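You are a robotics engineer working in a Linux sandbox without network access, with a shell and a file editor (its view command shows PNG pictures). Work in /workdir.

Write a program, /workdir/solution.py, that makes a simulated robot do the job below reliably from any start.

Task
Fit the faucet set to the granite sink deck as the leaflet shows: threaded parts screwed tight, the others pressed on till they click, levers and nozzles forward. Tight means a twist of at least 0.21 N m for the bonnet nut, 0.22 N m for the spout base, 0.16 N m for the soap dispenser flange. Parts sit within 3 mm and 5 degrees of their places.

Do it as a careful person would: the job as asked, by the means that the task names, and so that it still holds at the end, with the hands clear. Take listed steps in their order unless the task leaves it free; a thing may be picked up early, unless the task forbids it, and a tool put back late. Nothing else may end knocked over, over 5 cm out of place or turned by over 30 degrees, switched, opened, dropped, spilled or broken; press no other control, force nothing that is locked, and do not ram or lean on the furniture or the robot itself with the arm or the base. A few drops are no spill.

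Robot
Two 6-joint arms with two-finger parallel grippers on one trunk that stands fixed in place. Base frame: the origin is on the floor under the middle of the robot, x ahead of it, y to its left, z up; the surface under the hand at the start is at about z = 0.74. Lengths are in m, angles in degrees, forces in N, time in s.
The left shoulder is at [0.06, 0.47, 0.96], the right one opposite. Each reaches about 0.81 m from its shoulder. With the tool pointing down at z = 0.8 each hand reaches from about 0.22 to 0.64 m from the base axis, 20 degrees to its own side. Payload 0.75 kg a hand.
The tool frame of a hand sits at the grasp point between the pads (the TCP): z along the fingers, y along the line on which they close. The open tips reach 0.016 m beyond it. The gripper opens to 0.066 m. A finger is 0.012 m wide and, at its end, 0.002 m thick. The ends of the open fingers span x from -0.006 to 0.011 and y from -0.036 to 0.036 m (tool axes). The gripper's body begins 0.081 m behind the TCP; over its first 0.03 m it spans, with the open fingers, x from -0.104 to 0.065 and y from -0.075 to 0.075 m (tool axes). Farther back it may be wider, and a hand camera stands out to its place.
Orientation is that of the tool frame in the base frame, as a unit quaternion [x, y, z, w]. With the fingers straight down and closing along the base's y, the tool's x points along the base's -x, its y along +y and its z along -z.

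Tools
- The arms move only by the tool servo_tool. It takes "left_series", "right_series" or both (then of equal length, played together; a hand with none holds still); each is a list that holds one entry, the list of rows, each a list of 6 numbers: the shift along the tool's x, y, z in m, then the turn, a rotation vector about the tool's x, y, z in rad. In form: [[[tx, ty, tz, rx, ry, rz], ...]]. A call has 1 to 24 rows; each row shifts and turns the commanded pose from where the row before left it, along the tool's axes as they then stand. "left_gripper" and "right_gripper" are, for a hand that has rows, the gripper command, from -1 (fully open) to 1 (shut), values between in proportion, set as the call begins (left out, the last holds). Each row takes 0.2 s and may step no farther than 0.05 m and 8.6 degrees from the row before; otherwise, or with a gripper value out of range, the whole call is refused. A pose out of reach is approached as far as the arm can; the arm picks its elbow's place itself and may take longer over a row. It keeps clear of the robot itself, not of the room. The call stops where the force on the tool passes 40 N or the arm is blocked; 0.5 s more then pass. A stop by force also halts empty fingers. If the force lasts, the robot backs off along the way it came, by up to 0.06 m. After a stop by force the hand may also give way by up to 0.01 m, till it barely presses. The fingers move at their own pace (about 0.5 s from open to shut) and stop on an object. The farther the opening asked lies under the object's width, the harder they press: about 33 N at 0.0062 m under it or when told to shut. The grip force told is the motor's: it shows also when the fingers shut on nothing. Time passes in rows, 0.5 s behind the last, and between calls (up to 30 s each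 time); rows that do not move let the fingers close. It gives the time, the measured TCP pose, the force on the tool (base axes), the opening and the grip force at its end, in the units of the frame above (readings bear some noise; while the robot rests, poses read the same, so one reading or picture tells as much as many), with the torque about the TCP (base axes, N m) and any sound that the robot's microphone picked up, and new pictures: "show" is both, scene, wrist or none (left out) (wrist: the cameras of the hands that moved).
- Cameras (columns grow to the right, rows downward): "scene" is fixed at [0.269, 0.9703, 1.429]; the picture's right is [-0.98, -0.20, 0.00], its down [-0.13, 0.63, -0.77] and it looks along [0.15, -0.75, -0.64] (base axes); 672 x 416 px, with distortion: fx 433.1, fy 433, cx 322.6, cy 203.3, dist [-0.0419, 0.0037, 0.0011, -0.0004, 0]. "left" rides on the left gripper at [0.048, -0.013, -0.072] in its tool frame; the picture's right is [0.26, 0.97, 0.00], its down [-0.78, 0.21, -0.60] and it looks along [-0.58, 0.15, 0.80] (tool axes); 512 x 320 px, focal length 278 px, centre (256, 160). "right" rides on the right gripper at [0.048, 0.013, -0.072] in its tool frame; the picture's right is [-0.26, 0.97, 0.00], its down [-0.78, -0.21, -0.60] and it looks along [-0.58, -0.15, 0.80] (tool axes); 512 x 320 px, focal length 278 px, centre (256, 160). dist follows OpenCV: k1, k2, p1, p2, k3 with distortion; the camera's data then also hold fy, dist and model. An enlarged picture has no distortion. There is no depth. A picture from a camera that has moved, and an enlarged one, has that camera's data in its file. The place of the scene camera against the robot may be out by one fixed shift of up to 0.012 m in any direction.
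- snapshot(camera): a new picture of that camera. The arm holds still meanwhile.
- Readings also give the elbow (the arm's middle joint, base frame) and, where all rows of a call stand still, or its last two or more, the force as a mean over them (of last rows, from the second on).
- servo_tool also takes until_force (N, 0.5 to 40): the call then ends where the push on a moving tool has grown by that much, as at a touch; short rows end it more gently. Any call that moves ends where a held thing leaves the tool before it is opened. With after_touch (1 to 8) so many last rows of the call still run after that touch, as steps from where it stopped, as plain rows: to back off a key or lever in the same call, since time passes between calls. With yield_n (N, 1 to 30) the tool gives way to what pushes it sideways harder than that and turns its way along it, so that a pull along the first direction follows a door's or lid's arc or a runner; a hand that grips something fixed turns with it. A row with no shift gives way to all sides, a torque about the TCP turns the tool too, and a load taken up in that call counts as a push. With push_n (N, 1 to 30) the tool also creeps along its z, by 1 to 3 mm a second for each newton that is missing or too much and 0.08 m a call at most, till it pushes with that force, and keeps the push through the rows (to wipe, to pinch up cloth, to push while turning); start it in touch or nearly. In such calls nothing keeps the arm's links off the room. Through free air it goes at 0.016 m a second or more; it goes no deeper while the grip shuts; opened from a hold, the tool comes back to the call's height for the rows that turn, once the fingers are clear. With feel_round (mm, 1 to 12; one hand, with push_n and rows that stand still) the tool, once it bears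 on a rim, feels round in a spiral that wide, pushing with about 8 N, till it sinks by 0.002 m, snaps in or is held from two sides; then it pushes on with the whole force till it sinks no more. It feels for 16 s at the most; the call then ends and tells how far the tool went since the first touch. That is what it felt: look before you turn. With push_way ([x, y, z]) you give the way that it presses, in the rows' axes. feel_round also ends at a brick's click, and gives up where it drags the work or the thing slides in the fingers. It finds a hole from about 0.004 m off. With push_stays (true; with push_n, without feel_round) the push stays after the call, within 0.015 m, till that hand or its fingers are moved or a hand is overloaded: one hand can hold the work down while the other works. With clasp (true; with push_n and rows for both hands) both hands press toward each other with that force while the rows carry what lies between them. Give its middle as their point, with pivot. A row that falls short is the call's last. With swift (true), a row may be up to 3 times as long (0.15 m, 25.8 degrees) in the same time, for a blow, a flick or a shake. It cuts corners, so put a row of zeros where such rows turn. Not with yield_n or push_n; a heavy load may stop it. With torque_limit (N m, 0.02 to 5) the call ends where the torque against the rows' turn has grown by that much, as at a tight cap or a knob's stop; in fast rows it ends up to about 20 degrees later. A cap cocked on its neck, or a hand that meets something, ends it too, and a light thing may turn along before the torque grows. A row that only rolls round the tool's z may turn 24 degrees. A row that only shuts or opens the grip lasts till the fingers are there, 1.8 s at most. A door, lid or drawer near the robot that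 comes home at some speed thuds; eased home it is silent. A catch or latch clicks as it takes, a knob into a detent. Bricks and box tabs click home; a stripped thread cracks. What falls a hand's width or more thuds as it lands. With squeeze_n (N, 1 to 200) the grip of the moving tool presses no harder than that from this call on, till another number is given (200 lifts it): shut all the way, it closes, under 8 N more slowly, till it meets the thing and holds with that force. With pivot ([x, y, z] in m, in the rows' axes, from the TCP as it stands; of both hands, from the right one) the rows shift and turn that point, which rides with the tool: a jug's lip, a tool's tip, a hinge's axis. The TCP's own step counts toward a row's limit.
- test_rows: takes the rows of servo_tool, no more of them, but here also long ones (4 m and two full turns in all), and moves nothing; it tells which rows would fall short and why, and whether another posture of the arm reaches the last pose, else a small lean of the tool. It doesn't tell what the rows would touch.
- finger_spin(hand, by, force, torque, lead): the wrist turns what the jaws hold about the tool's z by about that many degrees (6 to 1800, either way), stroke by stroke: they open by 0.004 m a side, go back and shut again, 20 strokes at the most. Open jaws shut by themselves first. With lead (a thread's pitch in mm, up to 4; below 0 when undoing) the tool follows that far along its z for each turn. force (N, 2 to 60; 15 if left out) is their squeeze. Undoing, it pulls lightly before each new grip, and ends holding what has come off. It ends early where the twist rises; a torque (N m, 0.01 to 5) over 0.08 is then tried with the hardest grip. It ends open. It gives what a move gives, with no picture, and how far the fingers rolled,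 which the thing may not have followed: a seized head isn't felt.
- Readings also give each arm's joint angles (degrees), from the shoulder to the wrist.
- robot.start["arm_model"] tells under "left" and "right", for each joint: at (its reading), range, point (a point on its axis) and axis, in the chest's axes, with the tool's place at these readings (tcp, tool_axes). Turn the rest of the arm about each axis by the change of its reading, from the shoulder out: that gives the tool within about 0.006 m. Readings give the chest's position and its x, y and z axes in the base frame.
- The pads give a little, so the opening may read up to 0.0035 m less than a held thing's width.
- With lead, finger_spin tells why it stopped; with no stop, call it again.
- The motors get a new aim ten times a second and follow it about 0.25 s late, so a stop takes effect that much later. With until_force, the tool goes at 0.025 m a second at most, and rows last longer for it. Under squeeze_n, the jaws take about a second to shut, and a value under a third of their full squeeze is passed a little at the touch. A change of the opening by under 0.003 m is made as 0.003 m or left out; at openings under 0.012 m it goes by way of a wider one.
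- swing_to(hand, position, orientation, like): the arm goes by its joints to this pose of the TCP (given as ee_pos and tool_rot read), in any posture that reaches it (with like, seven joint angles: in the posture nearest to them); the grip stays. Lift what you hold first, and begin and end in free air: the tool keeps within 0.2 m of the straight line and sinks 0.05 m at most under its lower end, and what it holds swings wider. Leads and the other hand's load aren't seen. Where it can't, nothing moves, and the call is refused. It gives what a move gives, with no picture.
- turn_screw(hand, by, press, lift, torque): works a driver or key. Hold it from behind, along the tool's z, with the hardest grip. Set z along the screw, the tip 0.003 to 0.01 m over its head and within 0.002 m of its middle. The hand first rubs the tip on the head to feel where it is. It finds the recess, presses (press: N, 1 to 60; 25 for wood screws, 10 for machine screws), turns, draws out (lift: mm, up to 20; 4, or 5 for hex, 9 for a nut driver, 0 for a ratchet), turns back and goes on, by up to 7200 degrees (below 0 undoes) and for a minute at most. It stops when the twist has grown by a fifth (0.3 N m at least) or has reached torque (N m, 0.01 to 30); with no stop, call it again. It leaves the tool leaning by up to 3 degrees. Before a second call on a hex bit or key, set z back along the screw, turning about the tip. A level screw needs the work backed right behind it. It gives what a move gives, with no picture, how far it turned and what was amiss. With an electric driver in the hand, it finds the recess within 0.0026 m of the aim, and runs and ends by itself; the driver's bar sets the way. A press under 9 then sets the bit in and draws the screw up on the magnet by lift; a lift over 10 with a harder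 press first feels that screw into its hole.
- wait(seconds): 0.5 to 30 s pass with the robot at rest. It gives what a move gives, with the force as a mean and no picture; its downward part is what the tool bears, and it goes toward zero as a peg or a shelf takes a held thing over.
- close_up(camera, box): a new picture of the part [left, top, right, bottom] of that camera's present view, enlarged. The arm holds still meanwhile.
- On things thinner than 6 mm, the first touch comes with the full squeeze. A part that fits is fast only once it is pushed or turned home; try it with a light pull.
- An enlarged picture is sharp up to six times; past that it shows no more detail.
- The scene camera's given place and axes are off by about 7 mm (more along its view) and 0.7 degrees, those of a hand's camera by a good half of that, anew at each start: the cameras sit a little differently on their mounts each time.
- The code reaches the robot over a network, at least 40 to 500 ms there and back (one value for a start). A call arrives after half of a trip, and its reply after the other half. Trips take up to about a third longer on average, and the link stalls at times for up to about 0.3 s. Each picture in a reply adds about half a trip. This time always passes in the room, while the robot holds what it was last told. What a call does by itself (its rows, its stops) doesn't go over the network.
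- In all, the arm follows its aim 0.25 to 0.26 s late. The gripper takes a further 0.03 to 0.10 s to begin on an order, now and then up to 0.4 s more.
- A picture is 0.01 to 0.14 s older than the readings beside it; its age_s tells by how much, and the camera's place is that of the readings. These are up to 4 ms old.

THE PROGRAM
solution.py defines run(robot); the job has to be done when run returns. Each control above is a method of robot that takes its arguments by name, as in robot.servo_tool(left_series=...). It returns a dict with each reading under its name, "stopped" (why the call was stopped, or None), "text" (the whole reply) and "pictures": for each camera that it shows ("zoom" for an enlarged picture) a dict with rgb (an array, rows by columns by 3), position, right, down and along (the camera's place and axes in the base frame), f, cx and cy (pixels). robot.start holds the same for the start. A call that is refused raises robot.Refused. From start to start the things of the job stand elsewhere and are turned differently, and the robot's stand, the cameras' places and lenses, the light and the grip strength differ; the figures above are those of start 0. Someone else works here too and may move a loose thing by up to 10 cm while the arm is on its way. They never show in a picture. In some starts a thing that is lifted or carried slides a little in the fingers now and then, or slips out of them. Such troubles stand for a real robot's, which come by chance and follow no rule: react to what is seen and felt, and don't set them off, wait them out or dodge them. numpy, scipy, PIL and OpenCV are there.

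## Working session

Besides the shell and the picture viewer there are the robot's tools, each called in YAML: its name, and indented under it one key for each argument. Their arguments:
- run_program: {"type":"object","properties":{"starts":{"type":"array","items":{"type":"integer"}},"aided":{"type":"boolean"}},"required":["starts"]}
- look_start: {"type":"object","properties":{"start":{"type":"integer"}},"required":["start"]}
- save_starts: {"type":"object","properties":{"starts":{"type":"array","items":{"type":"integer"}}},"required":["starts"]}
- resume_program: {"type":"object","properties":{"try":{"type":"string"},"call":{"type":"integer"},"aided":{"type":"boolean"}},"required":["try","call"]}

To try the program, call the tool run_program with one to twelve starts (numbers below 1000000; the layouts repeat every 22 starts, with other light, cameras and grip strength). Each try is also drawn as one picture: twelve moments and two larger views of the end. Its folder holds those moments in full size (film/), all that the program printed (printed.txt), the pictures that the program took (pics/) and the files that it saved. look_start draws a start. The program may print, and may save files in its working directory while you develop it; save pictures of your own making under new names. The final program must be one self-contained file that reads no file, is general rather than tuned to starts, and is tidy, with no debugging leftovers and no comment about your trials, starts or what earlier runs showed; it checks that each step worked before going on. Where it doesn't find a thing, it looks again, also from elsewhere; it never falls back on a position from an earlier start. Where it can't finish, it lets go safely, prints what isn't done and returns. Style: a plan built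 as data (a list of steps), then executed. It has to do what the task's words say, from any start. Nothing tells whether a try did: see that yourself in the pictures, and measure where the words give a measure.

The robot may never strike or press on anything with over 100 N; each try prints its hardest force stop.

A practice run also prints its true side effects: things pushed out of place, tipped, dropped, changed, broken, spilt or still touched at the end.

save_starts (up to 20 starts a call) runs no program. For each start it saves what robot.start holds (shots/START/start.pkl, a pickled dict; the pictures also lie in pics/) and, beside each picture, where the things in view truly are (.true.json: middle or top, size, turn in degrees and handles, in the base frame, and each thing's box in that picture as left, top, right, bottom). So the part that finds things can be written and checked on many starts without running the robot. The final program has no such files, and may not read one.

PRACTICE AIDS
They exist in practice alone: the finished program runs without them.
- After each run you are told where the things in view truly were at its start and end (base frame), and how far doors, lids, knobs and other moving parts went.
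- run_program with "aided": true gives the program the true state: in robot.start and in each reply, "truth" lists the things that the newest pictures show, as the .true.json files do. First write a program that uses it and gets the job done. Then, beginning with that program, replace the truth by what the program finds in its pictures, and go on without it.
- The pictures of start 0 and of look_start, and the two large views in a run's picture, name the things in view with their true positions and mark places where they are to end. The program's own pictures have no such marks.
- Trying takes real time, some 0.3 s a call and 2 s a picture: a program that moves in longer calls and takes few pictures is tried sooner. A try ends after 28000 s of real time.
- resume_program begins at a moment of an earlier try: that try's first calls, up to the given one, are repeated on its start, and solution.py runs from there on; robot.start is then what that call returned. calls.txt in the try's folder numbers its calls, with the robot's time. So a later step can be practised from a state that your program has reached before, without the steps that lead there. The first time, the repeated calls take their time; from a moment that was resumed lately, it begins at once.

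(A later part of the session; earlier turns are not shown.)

```bash
cd /workdir && cat src/20_view.py src/25_tmp.py src/30_fit.py src/40_scene.py
```

```text
# ---------------------------------------------------------------- pictures and self-calibration

# Unknown errors of one arm and their likely size: joint offsets, sag under load, play, camera shift and turn.
ERROR_SPREAD = np.r_[np.array([3, 3, 3, 4, 4, 4]) * DEG, np.array([1e-3, 0.1, 0.1, 0.2, 0.2, 1e-3]) * DEG,
                     np.array([1e-3, 0.1, 1e-3, 0.1, 0.1, 0.1]) * DEG, [3 * MM] * 3, [0.5 * DEG] * 3]

# One finger as convex pieces in the tool frame, from levels of (z, least x, greatest x, thickness) in mm.
FINGER_LEVELS = [(16.5, -2, 8, 2), (0, -9, 12, 8), (-35, -23, 20, 19), (-47, -28, 27, 24), (-58, -27, 21, 26)]
FINGER = [np.array([(x, y, z) for z, low, high, thickness in pair for x in (low, high) for y in (0, thickness)]) * MM
          for pair in zip(FINGER_LEVELS, FINGER_LEVELS[1:])]


class View:
    """A picture from a hand camera, with the camera's true place."""

    def __init__(self, arm, picture):
        self.arm, self.read, self.gap = arm, arm.read.copy(), arm.gap
        self.rgb = np.ascontiguousarray(picture["rgb"])
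        self.focal = picture["f"]
        self.centre = np.array([picture["cx"], picture["cy"]]) - 0.5
        self.size = np.array(self.rgb.shape[1::-1])
        given = shift(*picture["position"])
        given[:3, :3] = Rotation.from_matrix(np.array([picture[k] for k in ("right", "down", "along")]).T).as_matrix()
        self.mount = inverse(arm.chain(self.read)[-1]) @ given
        self.locate()
        self.clear = self.free_of_fingers()

    def locate(self):
        """Places the camera by the arm's present calibration."""
        self.q = self.read + self.arm.reading_error(self.read)
        self.tool = self.arm.chain(self.q)[-1]
        self.pose = self.tool @ self.mount @ from_step(self.arm.errors[18:])
        self.eye = self.pose[:3, 3]

    def project(self, points):
        """Pixels and depths of points."""
        local = (points - self.eye) @ self.pose[:3, :3]
        depth = np.maximum(local[..., 2], 1e-3)
        return local[..., :2] / depth[..., None] * self.focal + self.centre, depth

    def rays(self, pixels):
        flat = (pixels - self.centre) / self.focal
        return np.concatenate([flat, np.ones_like(flat[..., :1])], -1) @ self.pose[:3, :3].T

    def within(self, frame):
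        """This view with its camera placed in another frame."""
        moved = copy.copy(self)
        moved.pose = inverse(frame) @ self.pose
        moved.eye = moved.pose[:3, 3]
        return moved

    def with_gap(self, gap):
        """This view with the fingers at another opening."""
        changed = copy.copy(self)
        changed.gap = gap
        changed.locate()
        changed.clear = changed.free_of_fingers()
        return changed

    def enlarged(self, points):
        """A close-up of the points, taken from the same place."""
        pixels = np.clip(self.project(points)[0], 0, self.size)
        half = np.maximum(np.ptp(pixels, axis=0) / self.size * 0.55 + 0.03, 1 / 12).max() * self.size
        if half[0] > 0.36 * self.size[0]:
            return self
        middle = np.clip((pixels.min(0) + pixels.max(0)) / 2, half, self.size - half)
        box = np.rint(np.r_[middle - half, middle + half]).astype(int).tolist()
        return View(self.arm, self.arm.robot.close_up(camera=self.arm.name, box=box)["pictures"]["zoom"])

    def free_of_fingers(self):
        mask = np.ones(self.rgb.shape[:2], np.uint8)
        for side, piece in itertools.product((1, -1), FINGER):
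            corners = (piece + [0, self.gap / 2, 0]) * [1, side, 1]
            pixels = np.clip(self.project(apply(self.tool, corners))[0], -2e4, 2e4)
            cv2.fillConvexPoly(mask, cv2.convexHull(pixels.astype(np.int32)), 0)
        return cv2.erode(mask, np.ones((1, int(self.focal / 25)), np.uint8), borderValue=1) & cv2.erode(
            mask, np.ones((int(self.focal / 25), 1), np.uint8), borderValue=1)

    def shows(self, points, others=()):
        """Which points are in the picture, with no finger and none of the other (shape, pose) in front."""
        pixels = np.rint(self.project(points)[0])
        seen = ((pixels >= 3) & (pixels < self.size - 3)).all(-1)
        seen[seen] = self.clear[tuple(pixels[seen].astype(int).T[::-1])]
        for shape, pose in others:
            if seen.any():
                local = inverse(pose)
                seen[seen] = ~shape.hides(apply(local, points[seen] + 2.5 * MM * unit(self.eye - points[seen])),
                                          apply(local, self.eye[None])[0])
        return seen

    def sensitivity(self):
        """Shift and turn of the camera for a unit of each error of its arm (6 x errors)."""
        pivots, axes, _ = self.arm.axes(self.q)
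        joints = np.vstack([np.cross(axes, self.eye - pivots).T, axes.T])
        loads = self.arm.loads(self.read)
        return np.hstack([joints, joints * loads, joints * np.tanh(loads / 0.05), np.kron(np.eye(2), self.pose[:3, :3])])


class Calibration:
    """Finds the errors of both arms by bundle adjustment of the features that their pictures share."""

    def __init__(self, arms):
        self.arms, self.views, self.features, self.links = arms, [], [], []
        self.sift = cv2.SIFT_create(900, contrastThreshold=0.02, enable_precise_upscale=True)
        self.points = np.zeros((0, 3))

    def add(self, view):
        spots, marks = self.sift.detectAndCompute(cv2.cvtColor(view.rgb, cv2.COLOR_RGB2GRAY), view.clear)
        if len(spots) < 20:
            return
        flat = (np.array([spot.pt for spot in spots]) - view.centre) / view.focal
        marks = np.sqrt(marks / marks.sum(1, keepdims=True))
        for index, (other, (other_flat, other_marks)) in enumerate(zip(self.views, self.features)):
            if view.pose[:3, 2] @ other.pose[:3, 2] < 0.6 or np.linalg.norm(view.eye - other.eye) > 0.4:
                continue
            likeness = marks @ other_marks.T
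            best = likeness.argmax(1)
            first, second = np.sqrt(np.maximum(2 + 2 * np.partition(-likeness, 1, axis=1)[:, :2], 0)).T
            mine = np.flatnonzero((first < 0.78 * second) & (likeness.argmax(0)[best] == np.arange(len(best))))
            if len(mine) < 14:
                continue
            _, agree = cv2.findEssentialMat(flat[mine], other_flat[best[mine]], np.eye(3), cv2.RANSAC, 0.999, 0.8 / view.focal)
            if agree is not None and agree.sum() >= 12:
                self.links += [((len(self.views), a), (index, best[a])) for a in mine[agree[:, 0] > 0]]
        self.views.append(view)
        self.features.append((flat, marks))

    def tracks(self):
        """Lists of (view, feature) that show one point."""
        groups = {}
        for a, b in self.links:
            first, second = groups.setdefault(a, [a]), groups.setdefault(b, [b])
            if first is not second:
                first += second
                groups.update((member, first) for member in second)
        return [group for member, group in groups.items()
                if member == group[0] and len({view for view, _ in group}) == len(group) >= 3]

    def adjust(self, rounds=40):
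        """Returns the number of sightings that agree to a pixel."""
        tracks = self.tracks()
        if not tracks:
            return 0
        seen_in = np.array([view for track in tracks for view, _ in track])
        point_of = np.repeat(np.arange(len(tracks)), [len(track) for track in tracks])
        flat = np.array([self.features[view][0][feature] for track in tracks for view, feature in track])
        focal, count, points = self.views[0].focal, len(ERROR_SPREAD), None
        stiffness = np.tile(ERROR_SPREAD, 2) ** -2.0

        def per_point(values):
            return np.add.reduceat(values, np.flatnonzero(np.diff(point_of, prepend=-1)))

        for step in range(rounds):
            poses = np.array([view.pose for view in self.views])[seen_in]
            eyes, axes = poses[:, :3, 3], poses[:, :3, :3]
            if points is None:
                rays = (axes @ np.c_[flat, np.ones(len(flat))][..., None])[..., 0]
                reach = np.clip((TABLE + 0.04 - eyes[:, 2]) / np.minimum(rays[:, 2], -0.2), 0.1, 0.6)
                points = per_point(eyes + rays * reach[:, None]) / np.bincount(point_of)[:, None]
            offsets = points[point_of] - eyes
            local = (offsets[:, None] @ axes)[:, 0]
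            depth = np.maximum(local[:, 2:], 0.03)
            miss = (local[:, :2] / depth - flat) * focal
            distance = np.linalg.norm(miss, axis=1)
            weight = 1 / np.hypot(1, distance / max(0.6, 30 * 0.8 ** step))
            by_point = (np.swapaxes(axes[:, :, :2], 1, 2) - (local[:, :2] / depth)[..., None] * axes[:, None, :, 2])
            by_point *= (focal * weight / depth[:, 0])[:, None, None]
            by_camera = np.concatenate([-by_point, np.cross(by_point, offsets[:, None])], 2)
            effects = np.zeros((len(self.views), 6, 2 * count))
            for effect, view in zip(effects, self.views):
                first = self.arms.index(view.arm) * count
                effect[:, first:first + count] = view.sensitivity()
            by_error = by_camera @ effects[seen_in]
            miss *= weight[:, None]
            across = np.swapaxes(by_point, 1, 2)
            softness = np.linalg.inv(per_point(across @ by_point) + np.eye(3) * (1 + 1e3 * 0.7 ** step))
            coupling, pull = per_point(across @ by_error), per_point(across @ miss[..., None])
            rows, carried = by_error.reshape(-1, 2 * count), (softness @ coupling).reshape(-1, 2 * count)
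            errors = np.concatenate([arm.errors for arm in self.arms])
            change = -np.linalg.solve(rows.T @ rows - coupling.reshape(-1, 2 * count).T @ carried + np.diag(stiffness),
                                      rows.T @ miss.ravel() - carried.T @ pull.ravel() + stiffness * errors)
            points = points - (softness @ (pull + coupling @ change[:, None]))[..., 0]
            for arm, values in zip(self.arms, (errors + change).reshape(2, count)):
                arm.errors = values
            for view in self.views:
                view.locate()
        self.points = points[per_point(1 * (distance < 1)) >= 3]
        return int((distance < 1).sum())
TABLE=0.74
# ---------------------------------------------------------------- fitting shapes to pictures

PRIOR = 0.004


def gradients(rgb):
    """Colour gradients along the columns and rows, and the strength at which an edge stands out of the grain."""
    smooth = np.sqrt(cv2.GaussianBlur(rgb.astype(np.float32), (0, 0), 0.7) + 6)
    along_x, along_y = cv2.Sobel(smooth, cv2.CV_32F, 1, 0, scale=1 / 8), cv2.Sobel(smooth, cv2.CV_32F, 0, 1, scale=1 / 8)
    return along_x, along_y, 0.08 + 2 * float(np.percentile(np.sqrt((along_x ** 2 + along_y ** 2).sum(2)), 25))


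def edge_field(along_x, along_y, floor):
    """Edge strength from 0 to 1 as complex numbers that point at twice the angle of the edge's normal."""
    xx, yy, xy = (along_x ** 2).sum(2), (along_y ** 2).sum(2), (along_x * along_y).sum(2)
    return np.dstack([xx - yy, 2 * xy]) / (xx + yy + floor ** 2)[..., None]


def look_up(image, pixels):
    """Interpolates an image at an array of pixels (rows x columns x 2)."""
    return cv2.remap(image, pixels.astype(np.float32), None, cv2.INTER_LINEAR)


class Sighting:
    """The edges of a shape that a view shows, and the picture around them at about grain metres a pixel."""

    def __init__(self, shape, pose, view, grain, others, margin, most):
        self.view = view
        index = shape.outline(apply(inverse(pose), view.eye[None])[0])
        seen = index[view.shows(apply(pose, shape.points[index]), others)]
        self.share = len(seen) / len(index) if len(seen) >= 12 else 0
        if not self.share:
            return
        seen = seen[::len(seen) // most + 1]
        self.local, self.tangents = shape.points[seen], shape.tangents[seen]
        pixels, depth = view.project(apply(pose, self.local))
        self.scale = min(1, np.median(depth) / view.focal / grain)
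        self.grain = np.median(depth) / view.focal / self.scale
        self.corner = np.maximum(pixels.min(0) - margin / self.scale, 0).astype(int)
        right, bottom = (pixels.max(0) + margin / self.scale).astype(int)
        crop = view.rgb[self.corner[1]:bottom, self.corner[0]:right]
        self.gradients = gradients(cv2.resize(crop, None, fx=self.scale, fy=self.scale, interpolation=cv2.INTER_AREA))

    def pixels(self, points):
        return (self.view.project(points)[0] - self.corner + 0.5) * self.scale - 0.5

    def place(self, poses):
        """Points, pixels and image normals of the edges."""
        points = apply(poses, self.local)
        pixels = self.pixels(points)
        along = unit(self.pixels(apply(poses, self.local + 0.1 * MM * self.tangents)) - pixels)
        return points, pixels, along[..., ::-1] * [1, -1]

    def rate(self, poses):
        """How well the edges match at each of many poses."""
        _, pixels, normals = self.place(poses)
        found = look_up(cv2.GaussianBlur(edge_field(*self.gradients), (0, 0), 0.7), pixels)
        return (found[..., 0] * (normals[..., 0] ** 2 - normals[..., 1] ** 2) + found[..., 1] * 2 * normals.prod(-1)).mean(-1)

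    def search(self, pose, frame):
        """Edges of the picture within 5 pixels across each edge point (offsets and strengths), and how a
        step of the pose in the frame moves the points that way."""
        points, pixels, normals = self.place(pose)
        offsets = np.arange(-5, 5.1, 0.5)
        spots = pixels[:, None] + offsets[:, None] * normals[:, None]
        along_x, along_y = (look_up(image, spots) for image in self.gradients[:2])
        nx, ny = normals.T[..., None, None]
        across = np.linalg.norm(along_x * nx + along_y * ny, axis=2)
        before, here, after = across[:, :-2], across[:, 1:-1], across[:, 2:]
        peak = (here > before) & (here >= after)
        offsets = offsets[1:-1] + peak * 0.25 * (before - after) / np.minimum(before - 2 * here + after, -1e-9)
        strength = peak * np.maximum(here - 2 * np.linalg.norm(along_y * nx - along_x * ny, axis=2)[:, 1:-1], 0) ** 2
        moves = np.concatenate([np.broadcast_to(frame[:3, None, :3].transpose(2, 1, 0), (3,) + points.shape),
                                np.cross(frame[:3, :3].T[:, None], points - frame[:3, 3])])
        effect = ((self.pixels(points + 1e-5 * moves) - pixels) * normals).sum(-1).T / 1e-5
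        return offsets, strength / (strength + self.gradients[2] ** 2), effect


def sightings(shape, pose, views, grain, others=(), margin=8, most=500):
    found = [Sighting(shape, pose, view, grain, others, margin, most) for view in views]
    return [sighting for sighting in found if sighting.share]


def refine(shape, pose, views, spread, frame=None, others=(), grains=(0.7, 0.35), expected=None):
    """Fits a pose to the views and returns it with the share of its edges that were found.

    The spread gives the likely shift (mm) and turn (degrees) from the expected pose, along the frame's axes.
    """
    frame = shift(*apply(pose, shape.middle[None])[0]) if frame is None else frame
    stiffness = (np.array(spread) * np.repeat([MM, DEG], 3)) ** -2.0
    start = inverse(frame) @ (pose if expected is None else expected)
    step, score = to_step(inverse(frame) @ pose @ inverse(start)), 0.0
    for grain in grains:
        seen = sightings(shape, pose, views, grain * MM, others)
        if not seen:
            return pose, 0.0
        trust = np.concatenate([np.full(len(s.local), 25 * math.sqrt(s.share) / len(s.local) / (0.25 + (0.15 * MM / s.grain) ** 2))
                                for s in seen])
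        for widths in ((1.8, 1.3, 1.0), (1.0, 0.8, 0.7)):
            offsets, strength, effect = map(np.concatenate, zip(*[sighting.search(pose, frame) for sighting in seen]))
            change = np.zeros(6)
            for width in widths:
                match = strength * np.exp(-0.5 * ((offsets - (effect @ change)[:, None]) / width) ** 2)
                weights = match * (trust / (match.sum(1) + 0.15))[:, None]
                change = np.linalg.solve(effect.T * weights.sum(1) @ effect + np.diag(stiffness),
                                         effect.T @ (weights * offsets).sum(1) - stiffness * step)
            step += change
            pose = frame @ from_step(step) @ start
        score = score or np.average(match.max(1), weights=trust)
    return pose, score


def locate(shape, pose, views, spread, frame=None, others=(), tries=3, grain=0.9):
    """Like refine, but first searches all the poses within three times the spread."""
    frame = shift(*apply(pose, shape.middle[None])[0]) if frame is None else frame
    sizes = np.array(spread) * np.repeat([MM, DEG], 3)
    seen = sightings(shape, pose, views, grain * MM, others, 8 + 4 * max(spread[:3]) / grain, 160)
    if not seen:
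        return pose, 0.0
    points = apply(inverse(frame) @ pose, seen[0].local)
    moves = sizes * np.r_[1, 1, 1, [np.sqrt((np.cross(axis, points) ** 2).sum(1).mean()) for axis in np.eye(3)]]
    pitch = seen[0].grain * 1.3
    while np.prod(2 * np.floor(3 * moves / pitch) + 1) > 9000:
        pitch *= 1.1
    grid = np.stack(np.meshgrid(*[np.arange(-(3 * move // pitch), 3 * move // pitch + 1) * pitch / max(move, 1e-9)
                                  for move in moves]), -1).reshape(-1, 6)
    grid = grid[(grid ** 2).sum(1) < 11]
    poses = frame @ from_step(grid * sizes) @ inverse(frame) @ pose
    merit = np.average([s.rate(poses) for s in seen], 0, [s.share for s in seen]) - PRIOR * (grid ** 2).sum(1)
    fits = []
    for _ in range(tries):
        best = merit.argmax()
        fits.append(refine(shape, poses[best], views, spread, frame, others, expected=pose))
        merit[np.linalg.norm((grid - grid[best]) * moves, axis=1) < 2.5 * pitch] = -1
    return max(fits, key=lambda fit: fit[1] - PRIOR * ((to_step(inverse(frame) @ fit[0] @ inverse(pose) @ frame) / sizes) ** 2).sum())
# ---------------------------------------------------------------- what is where

@dataclass(eq=False)
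class Thing:
    kind: str
    shape: Shape
    pose: np.ndarray
    loose: bool = False

    @property
    def middle(self):
        return apply(self.pose, self.shape.middle[None])[0]


class Hand:
    """Points on the gripper, each with the index of the margin that it has to keep from things."""

    def __init__(self):
        grid = np.stack(np.meshgrid(*[np.linspace(0, 1, 24)] * 3), -1).reshape(-1, 3)
        u, v, w = grid[((grid == 0) | (grid == 1)).any(1)].T[..., None]
        finger = np.vstack([sum(share * ((1 - u) * ((1 - v) * level[0] + v * level[1]) + u * ((1 - v) * level[2] + v * level[3]))
                                for share, level in ((1 - w, piece[:4]), (w, piece[4:]))) for piece in FINGER])
        tip = np.vstack([FINGER[0][:4], thinned(finger[finger[:, 2] > -8 * MM], 3.5 * MM)])
        root = thinned(finger[finger[:, 2] <= -8 * MM], 8 * MM)
        boxes = [((-24, 26), (-77, 77), (-104, -69)), ((26, 62), (-26, 26), (-100, -66)),
                 ((-120, -24), (-30, 30), (-144, -95)), ((-42, 22), (-34, 34), (-230, -104))]
        self.finger = np.vstack([tip, root])
        self.body = np.vstack([thinned(Shape(block("", *box)).surface, 16 * MM) for box in boxes])
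        self.margins = np.r_[np.tile(np.repeat([0, 1], [len(tip), len(root)]), 2), np.full(len(self.body), 2)]

    def points(self, gap):
        finger = self.finger + [0, gap / 2, 0]
        return np.vstack([finger, finger * [1, -1, 1], self.body])


class Relief:
    """Height maps of the things on the table, grown by several margins."""

    CELL, CORNER, SIZE = 1.5 * MM, np.array([0.1, -0.85]), (620, 1160)

    def __init__(self, table, things, clutter, caution):
        self.table, self.margins = table, np.maximum(np.array([1.5, 4.5, 9, 18]) * caution, 1.5) * MM
        heights = np.zeros(self.SIZE, np.float32)
        for thing in things:
            points = apply(thing.pose, thing.shape.surface)
            np.maximum.at(heights, self.cells(points), points[:, 2])
        heights = cv2.morphologyEx(heights, cv2.MORPH_CLOSE, np.ones((5, 5)))
        rough = np.zeros_like(heights)
        np.maximum.at(rough, self.cells(clutter), clutter[:, 2])
        heights = np.maximum(heights, cv2.dilate(rough, np.ones((13, 13))))
        self.maps = np.array([margin + cv2.dilate(heights, cv2.getStructuringElement(
            cv2.MORPH_ELLIPSE, (2 * round(margin / self.CELL) + 1,) * 2)) for margin in self.margins])

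    def cells(self, points):
        cells = np.clip(((points[..., :2] - self.CORNER) / self.CELL).astype(int), 0, np.array(self.SIZE) - 1)
        return cells[..., 0], cells[..., 1]

    def touches(self, points, margins):
        """Which points come closer to a thing than their margins."""
        return points[..., 2] < self.maps[(margins, *self.cells(points))]

    def crowding(self, points, margins, dip=0.5 * MM):
        """For each set of points: infinite if it hits something, else growing as it comes near things.

        The fingertips may be aimed into the table by the dip, since the arm gives way.
        """
        lowest = (points[..., 2] - self.margins[margins] - dip * (margins > 0)).min(-1) + self.margins[0] - self.table
        cost = 0.1 * np.sqrt(self.touches(points, margins + 1).sum(-1)) + np.maximum(1 - lowest / (2 * MM), 0)
        return np.where(self.touches(points, margins).any(-1) | (lowest < -dip), np.inf, cost)


class Scene:
    def __init__(self):
        self.shapes, self.hand = build_shapes(), Hand()
        self.things, self.clutter, self.table = [], np.zeros((0, 3)), TABLE

    def add(self, kind, pose, loose=False):
        self.things.append(Thing(kind, self.shapes[kind], pose, loose))
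        return self.things[-1]

    def first(self, kind):
        return next(thing for thing in self.things if thing.kind == kind)

    def relief(self, without=None, caution=1.0):
        return Relief(self.table, [thing for thing in self.things if thing is not without], self.clutter, caution)

    def around(self, point, *without):
        """(shape, pose) of the things that may hide a point."""
        return [(thing.shape, thing.pose) for thing in self.things
                if thing not in without and np.linalg.norm(thing.middle - point) < thing.shape.radius + 0.12]
```

```bash
cd /workdir && cat src/50_grasp.py src/60_route.py src/70_work.py
```

```text
# ---------------------------------------------------------------- grasps

SPINS = np.arange(0, 360, 5) * DEG
PITCHES = np.arange(-170, 181, 10) * DEG


@dataclass(frozen=True)
class Grip:
    """A round or hexagonal stretch of a part's axis that the fingers may close on (mm, degrees)."""
    low: float
    high: float
    width: float
    opening: float = 0.0
    sides: int = 0
    cost: float = 0.0
    shut: float = 0.0
    depth: float = 9.0
    steepest: float = 62.0

    @property
    def gap(self):
        return min((self.opening or self.width + 16) * MM, GRIP_OPEN)

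    def poses(self):
        """Tool poses in the part's frame, by spin about the stretch and pitch from its top."""
        length, pitch = self.high - self.low, PITCHES
        pad_z = 16.5 - np.minimum(min(length / 2, self.depth), max(self.depth, 9) - 3 * np.sin(pitch) ** 2)
        pad_x = 3 + np.clip(2 * np.sin(2 * pitch), -1, 1) * max(0, 5 - length / 3)
        corners = (16.5 - pad_z) * -np.cos(pitch) - (np.array([[-2], [8]]) - pad_x) * np.sin(pitch)
        middle = (self.low + self.high) / 2
        height = np.where(np.cos(pitch) > 0, np.maximum(middle, self.low - corners.min(0)), np.minimum(middle, self.high - corners.max(0)))
        return turn(2, SPINS)[:, None] @ shift(z=height * MM) @ hand_down(0, pitch) @ shift(-pad_x * MM, 0, -pad_z * MM)


GRIPS = {
    "gasket": [Grip(-2, 5, 52, 66, shut=50), Grip(0, 3, 52, 66, cost=1, shut=50)],
    "cartridge": [Grip(27, 36, 12.6, 30)],
    "spout base": [Grip(14, 34, 36)],
    "nut": [Grip(2.5, 15, 32, sides=6)],
    "escutcheon": [Grip(10, 29, 45.5)],
    "lever": [Grip(14, 30, 27), Grip(20, 30, 27, cost=0.3)],
    "button": [Grip(10, 17, 22, 36)],
    "cap": [Grip(2.5, 15, 35.4)],
    "cover": [Grip(27, 51, 41)],
    "flange": [Grip(9, 22, 31)],
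    "holder": [Grip(23, 40, 32)],
    "pump": [Grip(53.5, 61, 22, 32), Grip(63, 78, 7, 17, cost=0.3, depth=5), Grip(30, 50, 12, 22, cost=0.3),
             Grip(53.5, 61, 22, 31, cost=1.5, depth=3), Grip(30, 50, 12, 21, cost=1.5, depth=2.7)],
    "pump head": [Grip(3, 20, 23)],
    "sprayer": [Grip(34, 58, 24), Grip(60, 80, 25.5, cost=0.1), Grip(88, 106, 26.8, cost=0.2)],
    "spout": [Grip(low, low + 20, 20, 38, cost=low / 100, depth=12, steepest=82) for low in (48, 68, 88, 108)],
}
KEYED = ("lever", "pump head", "sprayer", "spout")

# How a part can rest on the table: the lean of its axis and its roll about it (degrees), and how unusual that is.
STANDING, UPSIDE_DOWN = (0, 0, 0), (180, 0, 1)
RESTS = {
    "gasket": [STANDING],
    "cartridge": [STANDING, (79.6, 0, 1)],
    "spout base": [STANDING, (105, 0, 1), UPSIDE_DOWN],
    "nut": [STANDING, (90, 0, 1), UPSIDE_DOWN],
    "escutcheon": [STANDING, (97, 0, 1), UPSIDE_DOWN],
    "lever": [STANDING, (93.5, 82.5, 1), (93.5, -82.5, 1), (174, 0, 1)],
    "button": [STANDING, (45, 0, 1), UPSIDE_DOWN],
    "cap": [STANDING, (90, 0, 1), UPSIDE_DOWN],
    "cover": [STANDING, (90, 0, 0)],
    "flange": [STANDING, (107, 0, 1), UPSIDE_DOWN],
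    "holder": [STANDING, (105, 0, 1), (56, 0, 1), UPSIDE_DOWN],
    "pump": [(81, 0, 0)],
    "pump head": [STANDING, (90, 81, 1), (90, -81, 1), UPSIDE_DOWN],
    "sprayer": [(89, 90, 0), (89, -90, 0)],
    "spout": [(91, 90, 1), (91, -90, 1)],
}


def family(kind):
    """The kind without its colour."""
    return kind.split(" ", 1)[1] if kind.startswith(("red ", "blue ", "hot ", "cold ")) else kind


class Grasps:
    """All the ways to hold one kind of part, as arrays by grip, spin and pitch."""

    def __init__(self, kind, shape, hand):
        self.hand, self.grips, self.keyed = hand, GRIPS[family(kind)], family(kind) in KEYED
        self.poses = np.array([grip.poses() for grip in self.grips])
        self.rests = rest_poses(kind, shape)
        self.costs = np.zeros(self.poses.shape[:3])
        room = ndimage.distance_transform_edt(~np.pad(shape.solid, 14)) * shape.cell
        for grip, poses, costs in zip(self.grips, self.poses, self.costs):
            costs += grip.cost
            if kind == "spout":
                costs += np.where(np.abs(np.cos(SPINS)) < 0.6, (np.cos(SPINS) / 0.3) ** 2, np.inf)[:, None]
            if grip.sides:
                costs[np.abs(wrap(SPINS - math.pi / 2, 2 * math.pi / grip.sides)) > DEG] = np.inf
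            points = np.vstack([hand.points(gap) - [0, 0, back] for gap in ((grip.width + 7) * MM, grip.gap) for back in (0, 15 * MM)])
            needed = np.tile(np.array([0.5, 0.5, 6])[hand.margins] * MM, 4)
            for spin in range(len(SPINS)) if self.keyed else [slice(None)]:
                cells = np.clip(shape.cells(apply(poses[spin if self.keyed else 0], points)) + 14, 0, np.array(room.shape) - 1)
                costs[spin] += np.where((room[tuple(np.moveaxis(cells, -1, 0))] < needed).any(-1), np.inf, 0)

    def rate(self, arm, pose, relief, budget=np.inf, any_spin=False):
        """Cost of each grasp for a part at this pose: infinite where the arm can't take and lift it within the budget."""
        costs = self.costs.min(1, keepdims=True) + 0 * self.poses[..., 0, 0] if any_spin else self.costs.copy()
        costs[-self.poses[..., :3, 2] @ pose[2, :3] < math.cos(self.grips[0].steepest * DEG)] = np.inf
        index = costs < budget
        costs[index] += posture_costs(arm, pose @ self.poses[index])
        for k, grip in enumerate(self.grips):
            for gap, dip in ((grip.gap, 3.5 * MM), (grip.width * MM, 0.5 * MM)):
                for index in np.array_split(np.argwhere((costs < budget)[k]), 4):
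                    points = apply(pose @ self.poses[(k, *index.T)], self.hand.points(gap))
                    costs[(k, *index.T)] += relief.crowding(points, self.hand.margins, dip) / 2
        return np.where(costs < budget, costs, np.inf)

    def shared(self, costs):
        """A round part may be turned in the hand at no cost, so any spin counts for all."""
        return costs if self.keyed else np.broadcast_to(costs.min(1, keepdims=True), costs.shape)


def posture_costs(arm, tools):
    """Infinite where the arm can't stand at the tool pose and just above it; else low for an easy posture."""
    q, above = arm.solve(tools), arm.solve(shift(z=0.05) @ tools)
    wrist = tools[..., :3, 3] - arm.hand * tools[..., :3, 2]
    fine = arm.comfortable(q) & arm.comfortable(above) & (wrist[..., 0] > 0.16) & (np.abs(q[..., 3] - above[..., 3]) < 40 * DEG)
    bend = np.minimum(q[..., 2], above[..., 2]) - arm.crank
    cost = (((tools[..., 2, 0] + 0.35) / 0.6) ** 2 + (tools[..., 2, 1] / 0.5) ** 2 + (22 * DEG / bend) ** 3 + (20 * DEG / np.abs(q[..., 4])) ** 3
            + (q[..., 3] / (100 * DEG)) ** 4 + (q[..., 5] / (140 * DEG)) ** 4)
    return np.where(fine, cost, np.inf)


def rest_poses(kind, shape):
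    """The poses in which a part lies on the plane z = 0 with its middle over the origin, each with how unusual it is."""
    poses = []
    for lean, roll, oddness in RESTS[family(kind)]:
        pose = turn(1, lean * DEG) @ turn(2, roll * DEG)
        middle = apply(pose, shape.middle[None])[0]
        poses.append((shift(-middle[0], -middle[1], -apply(pose, shape.points)[:, 2].min()) @ pose, oddness))
    return poses
# ---------------------------------------------------------------- routes

DETOUR = 2.5
HOPELESS = 60


@dataclass
class Move:
    """Take a part with this arm and grasp, and bring it to the pose."""
    cost: float
    arm: Arm
    grip: Grip
    grasp: np.ndarray
    pose: np.ndarray
    final: bool

    def __lt__(self, other):
        return self.cost < other.cost


def stroke_costs(costs, steps):
    """Cost of starting at each spin and turning clockwise by so many steps of spin."""
    return np.mean([np.roll(costs, k, 1) for k in range(steps + 1)], 0)


class Router:
    """Chooses the arm and grasp that get a part to its goal, if need be by way of a free spot on the table."""

    def __init__(self, scene, arms):
        self.scene, self.arms, self.known = scene, arms, {}

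    def grasps(self, thing):
        if thing.kind not in self.known:
            self.known[thing.kind] = Grasps(thing.kind, thing.shape, self.scene.hand)
        return self.known[thing.kind]

    def best(self, grasps, arm, taking, leaving, pose, final):
        """The cheapest move, given the costs of the grasps at both ends."""
        total = taking + grasps.shared(leaving)
        grip, spin, pitch = np.unravel_index(total.argmin(), total.shape)
        if not grasps.keyed:
            pose = pose @ turn(2, SPINS[leaving[grip, :, pitch].argmin()] - SPINS[spin])
        return Move(total.min(), arm, grasps.grips[grip], grasps.poses[grip, spin, pitch], pose, final)

    def spots(self, relief, radius):
        """Free places among the things on the table, the roomiest first."""
        area = ConvexHull(self.scene.area).equations
        grid = np.stack(np.meshgrid(np.arange(0.27, 0.6, 0.006), np.arange(-0.5, 0.5, 0.006)), -1).reshape(-1, 2)
        grid = grid[(grid @ area[:, :2].T + area[:, 2] < -radius / 2).all(1)]
        room = cv2.distanceTransform((relief.maps[0] < relief.table).astype(np.uint8), cv2.DIST_L2, 5)[relief.cells(grid)] * relief.CELL
        spots = []
        for index in np.argsort(np.abs(grid[:, 1]) / 6 - np.minimum(room, radius + 0.04)):
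            if room[index] > radius and all(np.linalg.norm(grid[index] - spot) > 0.045 for spot in spots):
                spots.append(grid[index])
        return spots[:24]

    def onward(self, grasps, pose, relief, finishing, budget):
        """Cost of taking a part up again from this pose and getting it home."""
        upright = pose[2, 2] > 0.99 and not grasps.keyed
        return min((grasps.rate(arm, pose, relief, budget - grasps.shared(costs), upright) + grasps.shared(costs)).min()
                   for arm, costs in finishing.items())

    def next_move(self, thing, goal, threaded=False):
        for caution in (1.0, 0.33):
            move = self.search(thing, goal, threaded, self.scene.relief(thing, caution))
            if move.cost < HOPELESS:
                return move
        raise Failed(f"there is no way to bring the {thing.kind}")

    def search(self, thing, goal, threaded, relief):
        grasps = self.grasps(thing)
        taking = {arm: grasps.rate(arm, thing.pose, relief) for arm in self.arms}
        fitting = {arm: grasps.rate(arm, goal, relief, any_spin=not grasps.keyed) for arm in self.arms}
        if threaded:
            fitting = {arm: np.minimum(stroke_costs(costs, 12), stroke_costs(costs, 6) + 1.5) for arm, costs in fitting.items()}
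        best = min(self.best(grasps, arm, taking[arm], fitting[arm], goal, True) for arm in self.arms)
        best.cost, finishing = min(best.cost, HOPELESS), dict(fitting)
        for angle in np.arange(-160, 181, 20) * DEG if thing.kind == "sprayer" else ():
            pose, detour = goal @ turn(2, angle), DETOUR + abs(angle)
            for arm in self.arms:
                leaving = grasps.rate(arm, pose, relief, best.cost - detour) + detour
                finishing[arm] = np.minimum(finishing[arm], leaving)
                best = min(best, self.best(grasps, arm, taking[arm], leaving, pose, True))
        least = DETOUR + 1 + sum(min(costs.min() for costs in end.values()) for end in (taking, finishing))
        for pose, detour in self.stopovers(thing, relief):
            if best.cost <= least:
                break
            for arm in self.arms:
                budget = best.cost - detour - min(costs.min() for costs in finishing.values()) - grasps.shared(taking[arm])
                leaving = grasps.rate(arm, shift(z=2.5 * MM) @ pose, relief, budget, not grasps.keyed)
                move = self.best(grasps, arm, taking[arm], leaving + detour, pose, False)
                if move < best:
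                    progress = angle_between(thing.pose[:3, 2], UP) - angle_between(pose[:3, 2], UP)
                    move.cost += min(self.onward(grasps, pose, relief, finishing, best.cost - move.cost), 30 - 5 * progress)
                    best = min(best, move)
        return best

    def next_turn(self, thing, goal):
        """The move that turns a part in its seat as far as it can towards its goal."""
        grasps, relief, moves = self.grasps(thing), self.scene.relief(thing), []
        angle = heading(inverse(thing.pose) @ goal)
        for arm in self.arms:
            worst = grasps.rate(arm, thing.pose, relief)
            for turned in np.linspace(0, angle, int(abs(angle) / (15 * DEG)) + 2)[1:]:
                pose = thing.pose @ turn(2, turned)
                worst = np.maximum(worst, grasps.rate(arm, pose, relief, np.where(np.isfinite(worst), np.inf, 0)))
                moves.append(self.best(grasps, arm, worst, 10 * abs(angle - turned), pose, True))
        if min(moves).cost > HOPELESS:
            raise Failed(f"there is no way to turn the {thing.kind}")
        return min(moves)

    def stopovers(self, thing, relief):
        """Poses in which a part can be left on the table and taken anew, with the cost of doing so."""
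        grasps = self.grasps(thing)
        for spot in self.spots(relief, 0.02):
            for rest, oddness in grasps.rests:
                for yaw in SPINS[::6] if grasps.keyed or abs(rest[2, 2]) < 0.99 else [0]:
                    pose = shift(*spot, relief.table) @ turn(2, yaw) @ rest
                    if not relief.touches(apply(pose, thing.shape.sparse), 2).any():
                        yield pose, DETOUR + 2 * oddness
# ---------------------------------------------------------------- handling parts

LIFTS = np.array([0, 25, 50, 90, 140, 200]) * MM
FOUND = 0.25
PADS = shift(3 * MM, 0, 9 * MM)


def raised(arm, tool, height):
    """A tool pose lifted by so much, and drawn towards the shoulder when it is lifted far."""
    inward = unit((arm.shoulder - tool[:3, 3]) * [1, 1, 0])
    return shift(*(height * UP + 0.6 * max(height - 0.05, 0) * inward)) @ tool


def corners(shape):
    return np.array(list(itertools.product(*zip(shape.low, shape.high))))


class Handler:
    """Moves one arm at a time, takes parts and lets go of them."""

    def __init__(self, robot):
        self.arms = [Arm(robot, "left"), Arm(robot, "right")]
        self.scene = Scene()
        self.router = Router(self.scene, self.arms)
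        self.arm = None
        self.load = self.hold = self.grip = None

    # -- getting about

    def use(self, arm):
        if self.arm not in (None, arm):
            self.travel(shift(0.22, 0.55 * self.arm.side, 1.12) @ hand_down(0, 0))
        self.arm = arm

    def clear(self, path, relief, margin=3):
        """Whether the hand and its load keep clear of all things along a path of joint vectors."""
        points = self.scene.hand.points(self.arm.gap)
        if self.load:
            points = np.vstack([points, apply(self.hold, self.load.shape.sparse)])
        else:
            points = np.vstack([points, self.scene.hand.points((1 - self.arm.grip) / 2 * GRIP_OPEN)[:-len(self.scene.hand.body)]])
        points = apply(self.arm.chain(path)[-1], points)
        return (points[..., 2].min() > relief.table + relief.margins[margin] and points[..., 0].min() > 0.02
                and not relief.touches(points, margin).any())

    def way_to(self, start, end, relief):
        """Via points that go up from the start, across and down to the end; None if there are none."""
        arm = self.arm
        ups, downs = ([q] + [arm.solve(raised(arm, arm.chain(q)[-1], lift), q) for lift in LIFTS[1:]] for q in (start, end))
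        for i, j in sorted(itertools.product(range(len(LIFTS)), repeat=2), key=sum):
            near = np.abs(ups[i] - downs[j]).max() < 15 * DEG
            if (all(arm.comfortable(q) for q in ups[1:i + 1] + downs[1:j + 1])
                    and self.clear(np.linspace(ups[i], downs[j], 30), relief, 2 if near else 3)):
                return ups[1:i + 1] + ups[i:i + 1] * (i > 0) + downs[j:j + 1] * (j > 0) + downs[j::-1]
        return None

    def travel(self, tool, **options):
        arm, relief = self.arm, self.scene.relief(self.load)
        end = arm.solve(tool)
        if np.isnan(end).any():
            raise Failed("out of reach")
        if not arm.aim_known:
            arm.swing(arm.goal)
        vias = self.way_to(arm.goal, end, relief)
        if vias is None:
            home = arm.solve(shift(0.3, 0.25 * arm.side, 1.1) @ hand_down(-0.5 * arm.side, 0.2))
            halves = self.way_to(arm.goal, home, relief), self.way_to(home, end, relief)
            if None in halves:
                raise Failed("no free way")
            vias = halves[0] + halves[1]
        arm.trim = np.zeros(3)
        arm.play(arm.legs(vias), **options)
        self.feel_load()
        if arm.cut_short:
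            raise Lost("the arm was stopped on its way")

    def standoff(self, tool):
        """The tool pose drawn back along the fingers until the hand is clear of all things."""
        relief = self.scene.relief()
        for distance in (0.025, 0.04, 0.06, 0.08, 0.11):
            back = tool @ shift(z=-distance)
            if self.clear(self.arm.solve(back, self.arm.solve(tool))[None], relief, 2):
                break
        return back

    # -- looking

    def lookout(self, tool, points, blockers=(), rises=(30, 50, 70, 100), margin=3):
        """A tool pose near the given one from which the camera sees the points past the fingers and the load."""
        arm, relief = self.arm, self.scene.relief(self.load)
        view = arm.sample.with_gap(arm.gap if self.load else (1 - arm.grip) / 2 * GRIP_OPEN)
        back = unit(tool[:3, 0] * [1, 1, 0])
        offsets = np.array(list(itertools.product(range(-45, 130, 15), range(-30, 35, 15), rises))) * MM
        offsets = offsets @ [back, np.cross(UP, back), UP]
        tools = shift(*offsets.T) @ tool
        merits = np.array([view.within(view.tool @ inverse(moved)).shows(points).mean() for moved in tools])
        merits -= 4 * np.linalg.norm(offsets, axis=1)
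        best, best_merit = None, -np.inf
        for moved, merit in zip(tools[np.argsort(-merits)], np.sort(merits)[::-1]):
            q = arm.solve(moved)
            if merit > best_merit and arm.comfortable(q) and self.clear(q[None], relief, margin):
                in_front = list(blockers) + ([(self.load.shape, moved @ self.hold)] if self.load else [])
                merit = view.within(view.tool @ inverse(moved)).shows(points, in_front).mean() - 4 * np.linalg.norm((moved - tool)[:3, 3])
                best, best_merit = (moved, merit) if merit > best_merit else (best, best_merit)
        if best is None:
            raise Failed("no place to look from")
        return best

    def look_at(self, thing, tool):
        """A view of the thing from near a tool pose."""
        points = apply(thing.pose, thing.shape.sparse)
        self.travel(self.lookout(tool, points[::len(points) // 60 + 1]), show="wrist")
        return self.arm.view()

    def sight(self, thing, view):
        """Corrects the pose of a resting thing."""
        lean = 0.2 if thing.pose[2, 2] > 0.999 and thing.kind != "spout" else 1.5
        pose, score = locate(thing.shape, thing.pose, [view], (3.5, 3.5, 0.8, lean, lean, 5),
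                             others=self.scene.around(thing.middle, thing))
        if score < FOUND:
            raise Lost(f"the {thing.kind} is not where it was")
        thing.pose = pose

    def measure_hold(self):
        """Finds how the load lies in the fingers."""
        arm, shape = self.arm, self.load.shape
        view = arm.view().enlarged(apply(arm.pose @ self.hold, corners(shape)))
        views = [view.within(view.tool)]
        kept, kept_score = locate(shape, self.hold, views, (1.2, 0.4, 1.2, 1, 1.5, 1), PADS)
        slid, slid_score = locate(shape, self.hold, views, (3.5, 0.4, 3.5, 1.5, 7, 2), PADS)
        self.hold = slid if slid_score > kept_score + 0.06 else kept
        if max(kept_score, slid_score) < FOUND:
            raise Failed(f"the {self.load.kind} lies badly in the fingers")

    def feel_load(self):
        if self.load and self.arm.gap < max(self.grip.width - 6, 2) * MM:
            kind, self.load = self.load.kind, None
            raise Lost(f"the {kind} is not in the fingers")

    # -- taking and letting go

    def grab(self, thing, move):
        """Closes the fingers on the thing; returns False if it has shifted so far that the move has to be planned anew."""
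        self.use(move.arm)
        arm, planned = self.arm, thing.pose @ move.grasp
        arm.set_gap(GRIP_OPEN)
        self.sight(thing, self.look_at(thing, planned))
        tool = thing.pose @ move.grasp
        if np.linalg.norm((tool - planned)[:3, 3]) > 5 * MM:
            return False
        arm.set_gap(move.grip.gap)
        self.travel(self.standoff(tool))
        arm.approach(tool, tool[:3, 2])
        if arm.cut_short or (arm.target - arm.pose)[:3, 3] @ tool[:3, 2] > 5 * MM:
            raise Lost(f"the fingers met something on their way to the {thing.kind}")
        arm.fingers(move.grip.shut * MM)
        self.load, self.hold, self.grip = thing, inverse(arm.pose) @ thing.pose, move.grip
        self.hold[1, 3] = inverse(move.grasp)[1, 3]
        self.feel_load()
        return True

    def lift(self):
        self.arm.glide(shift(z=0.048) @ self.arm.target, step=0.008, show="wrist")
        self.feel_load()
        self.measure_hold()

    def let_go(self):
        arm = self.arm
        self.load.pose, self.load = arm.pose @ self.hold, None
        arm.fingers(self.grip.gap)
        if not arm.aim_known:
            arm.swing(arm.q)
        arm.glide(self.standoff(arm.target), step=0.008)

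    def set_down(self, pose):
        thing, tool = self.load, pose @ inverse(self.hold)
        self.travel(shift(z=0.03) @ tool)
        self.arm.approach(shift(z=-MM) @ tool, -UP)
        self.let_go()
        thing.pose = shift(*((thing.pose - pose)[:3, 3] * [1, 1, 0])) @ pose
```

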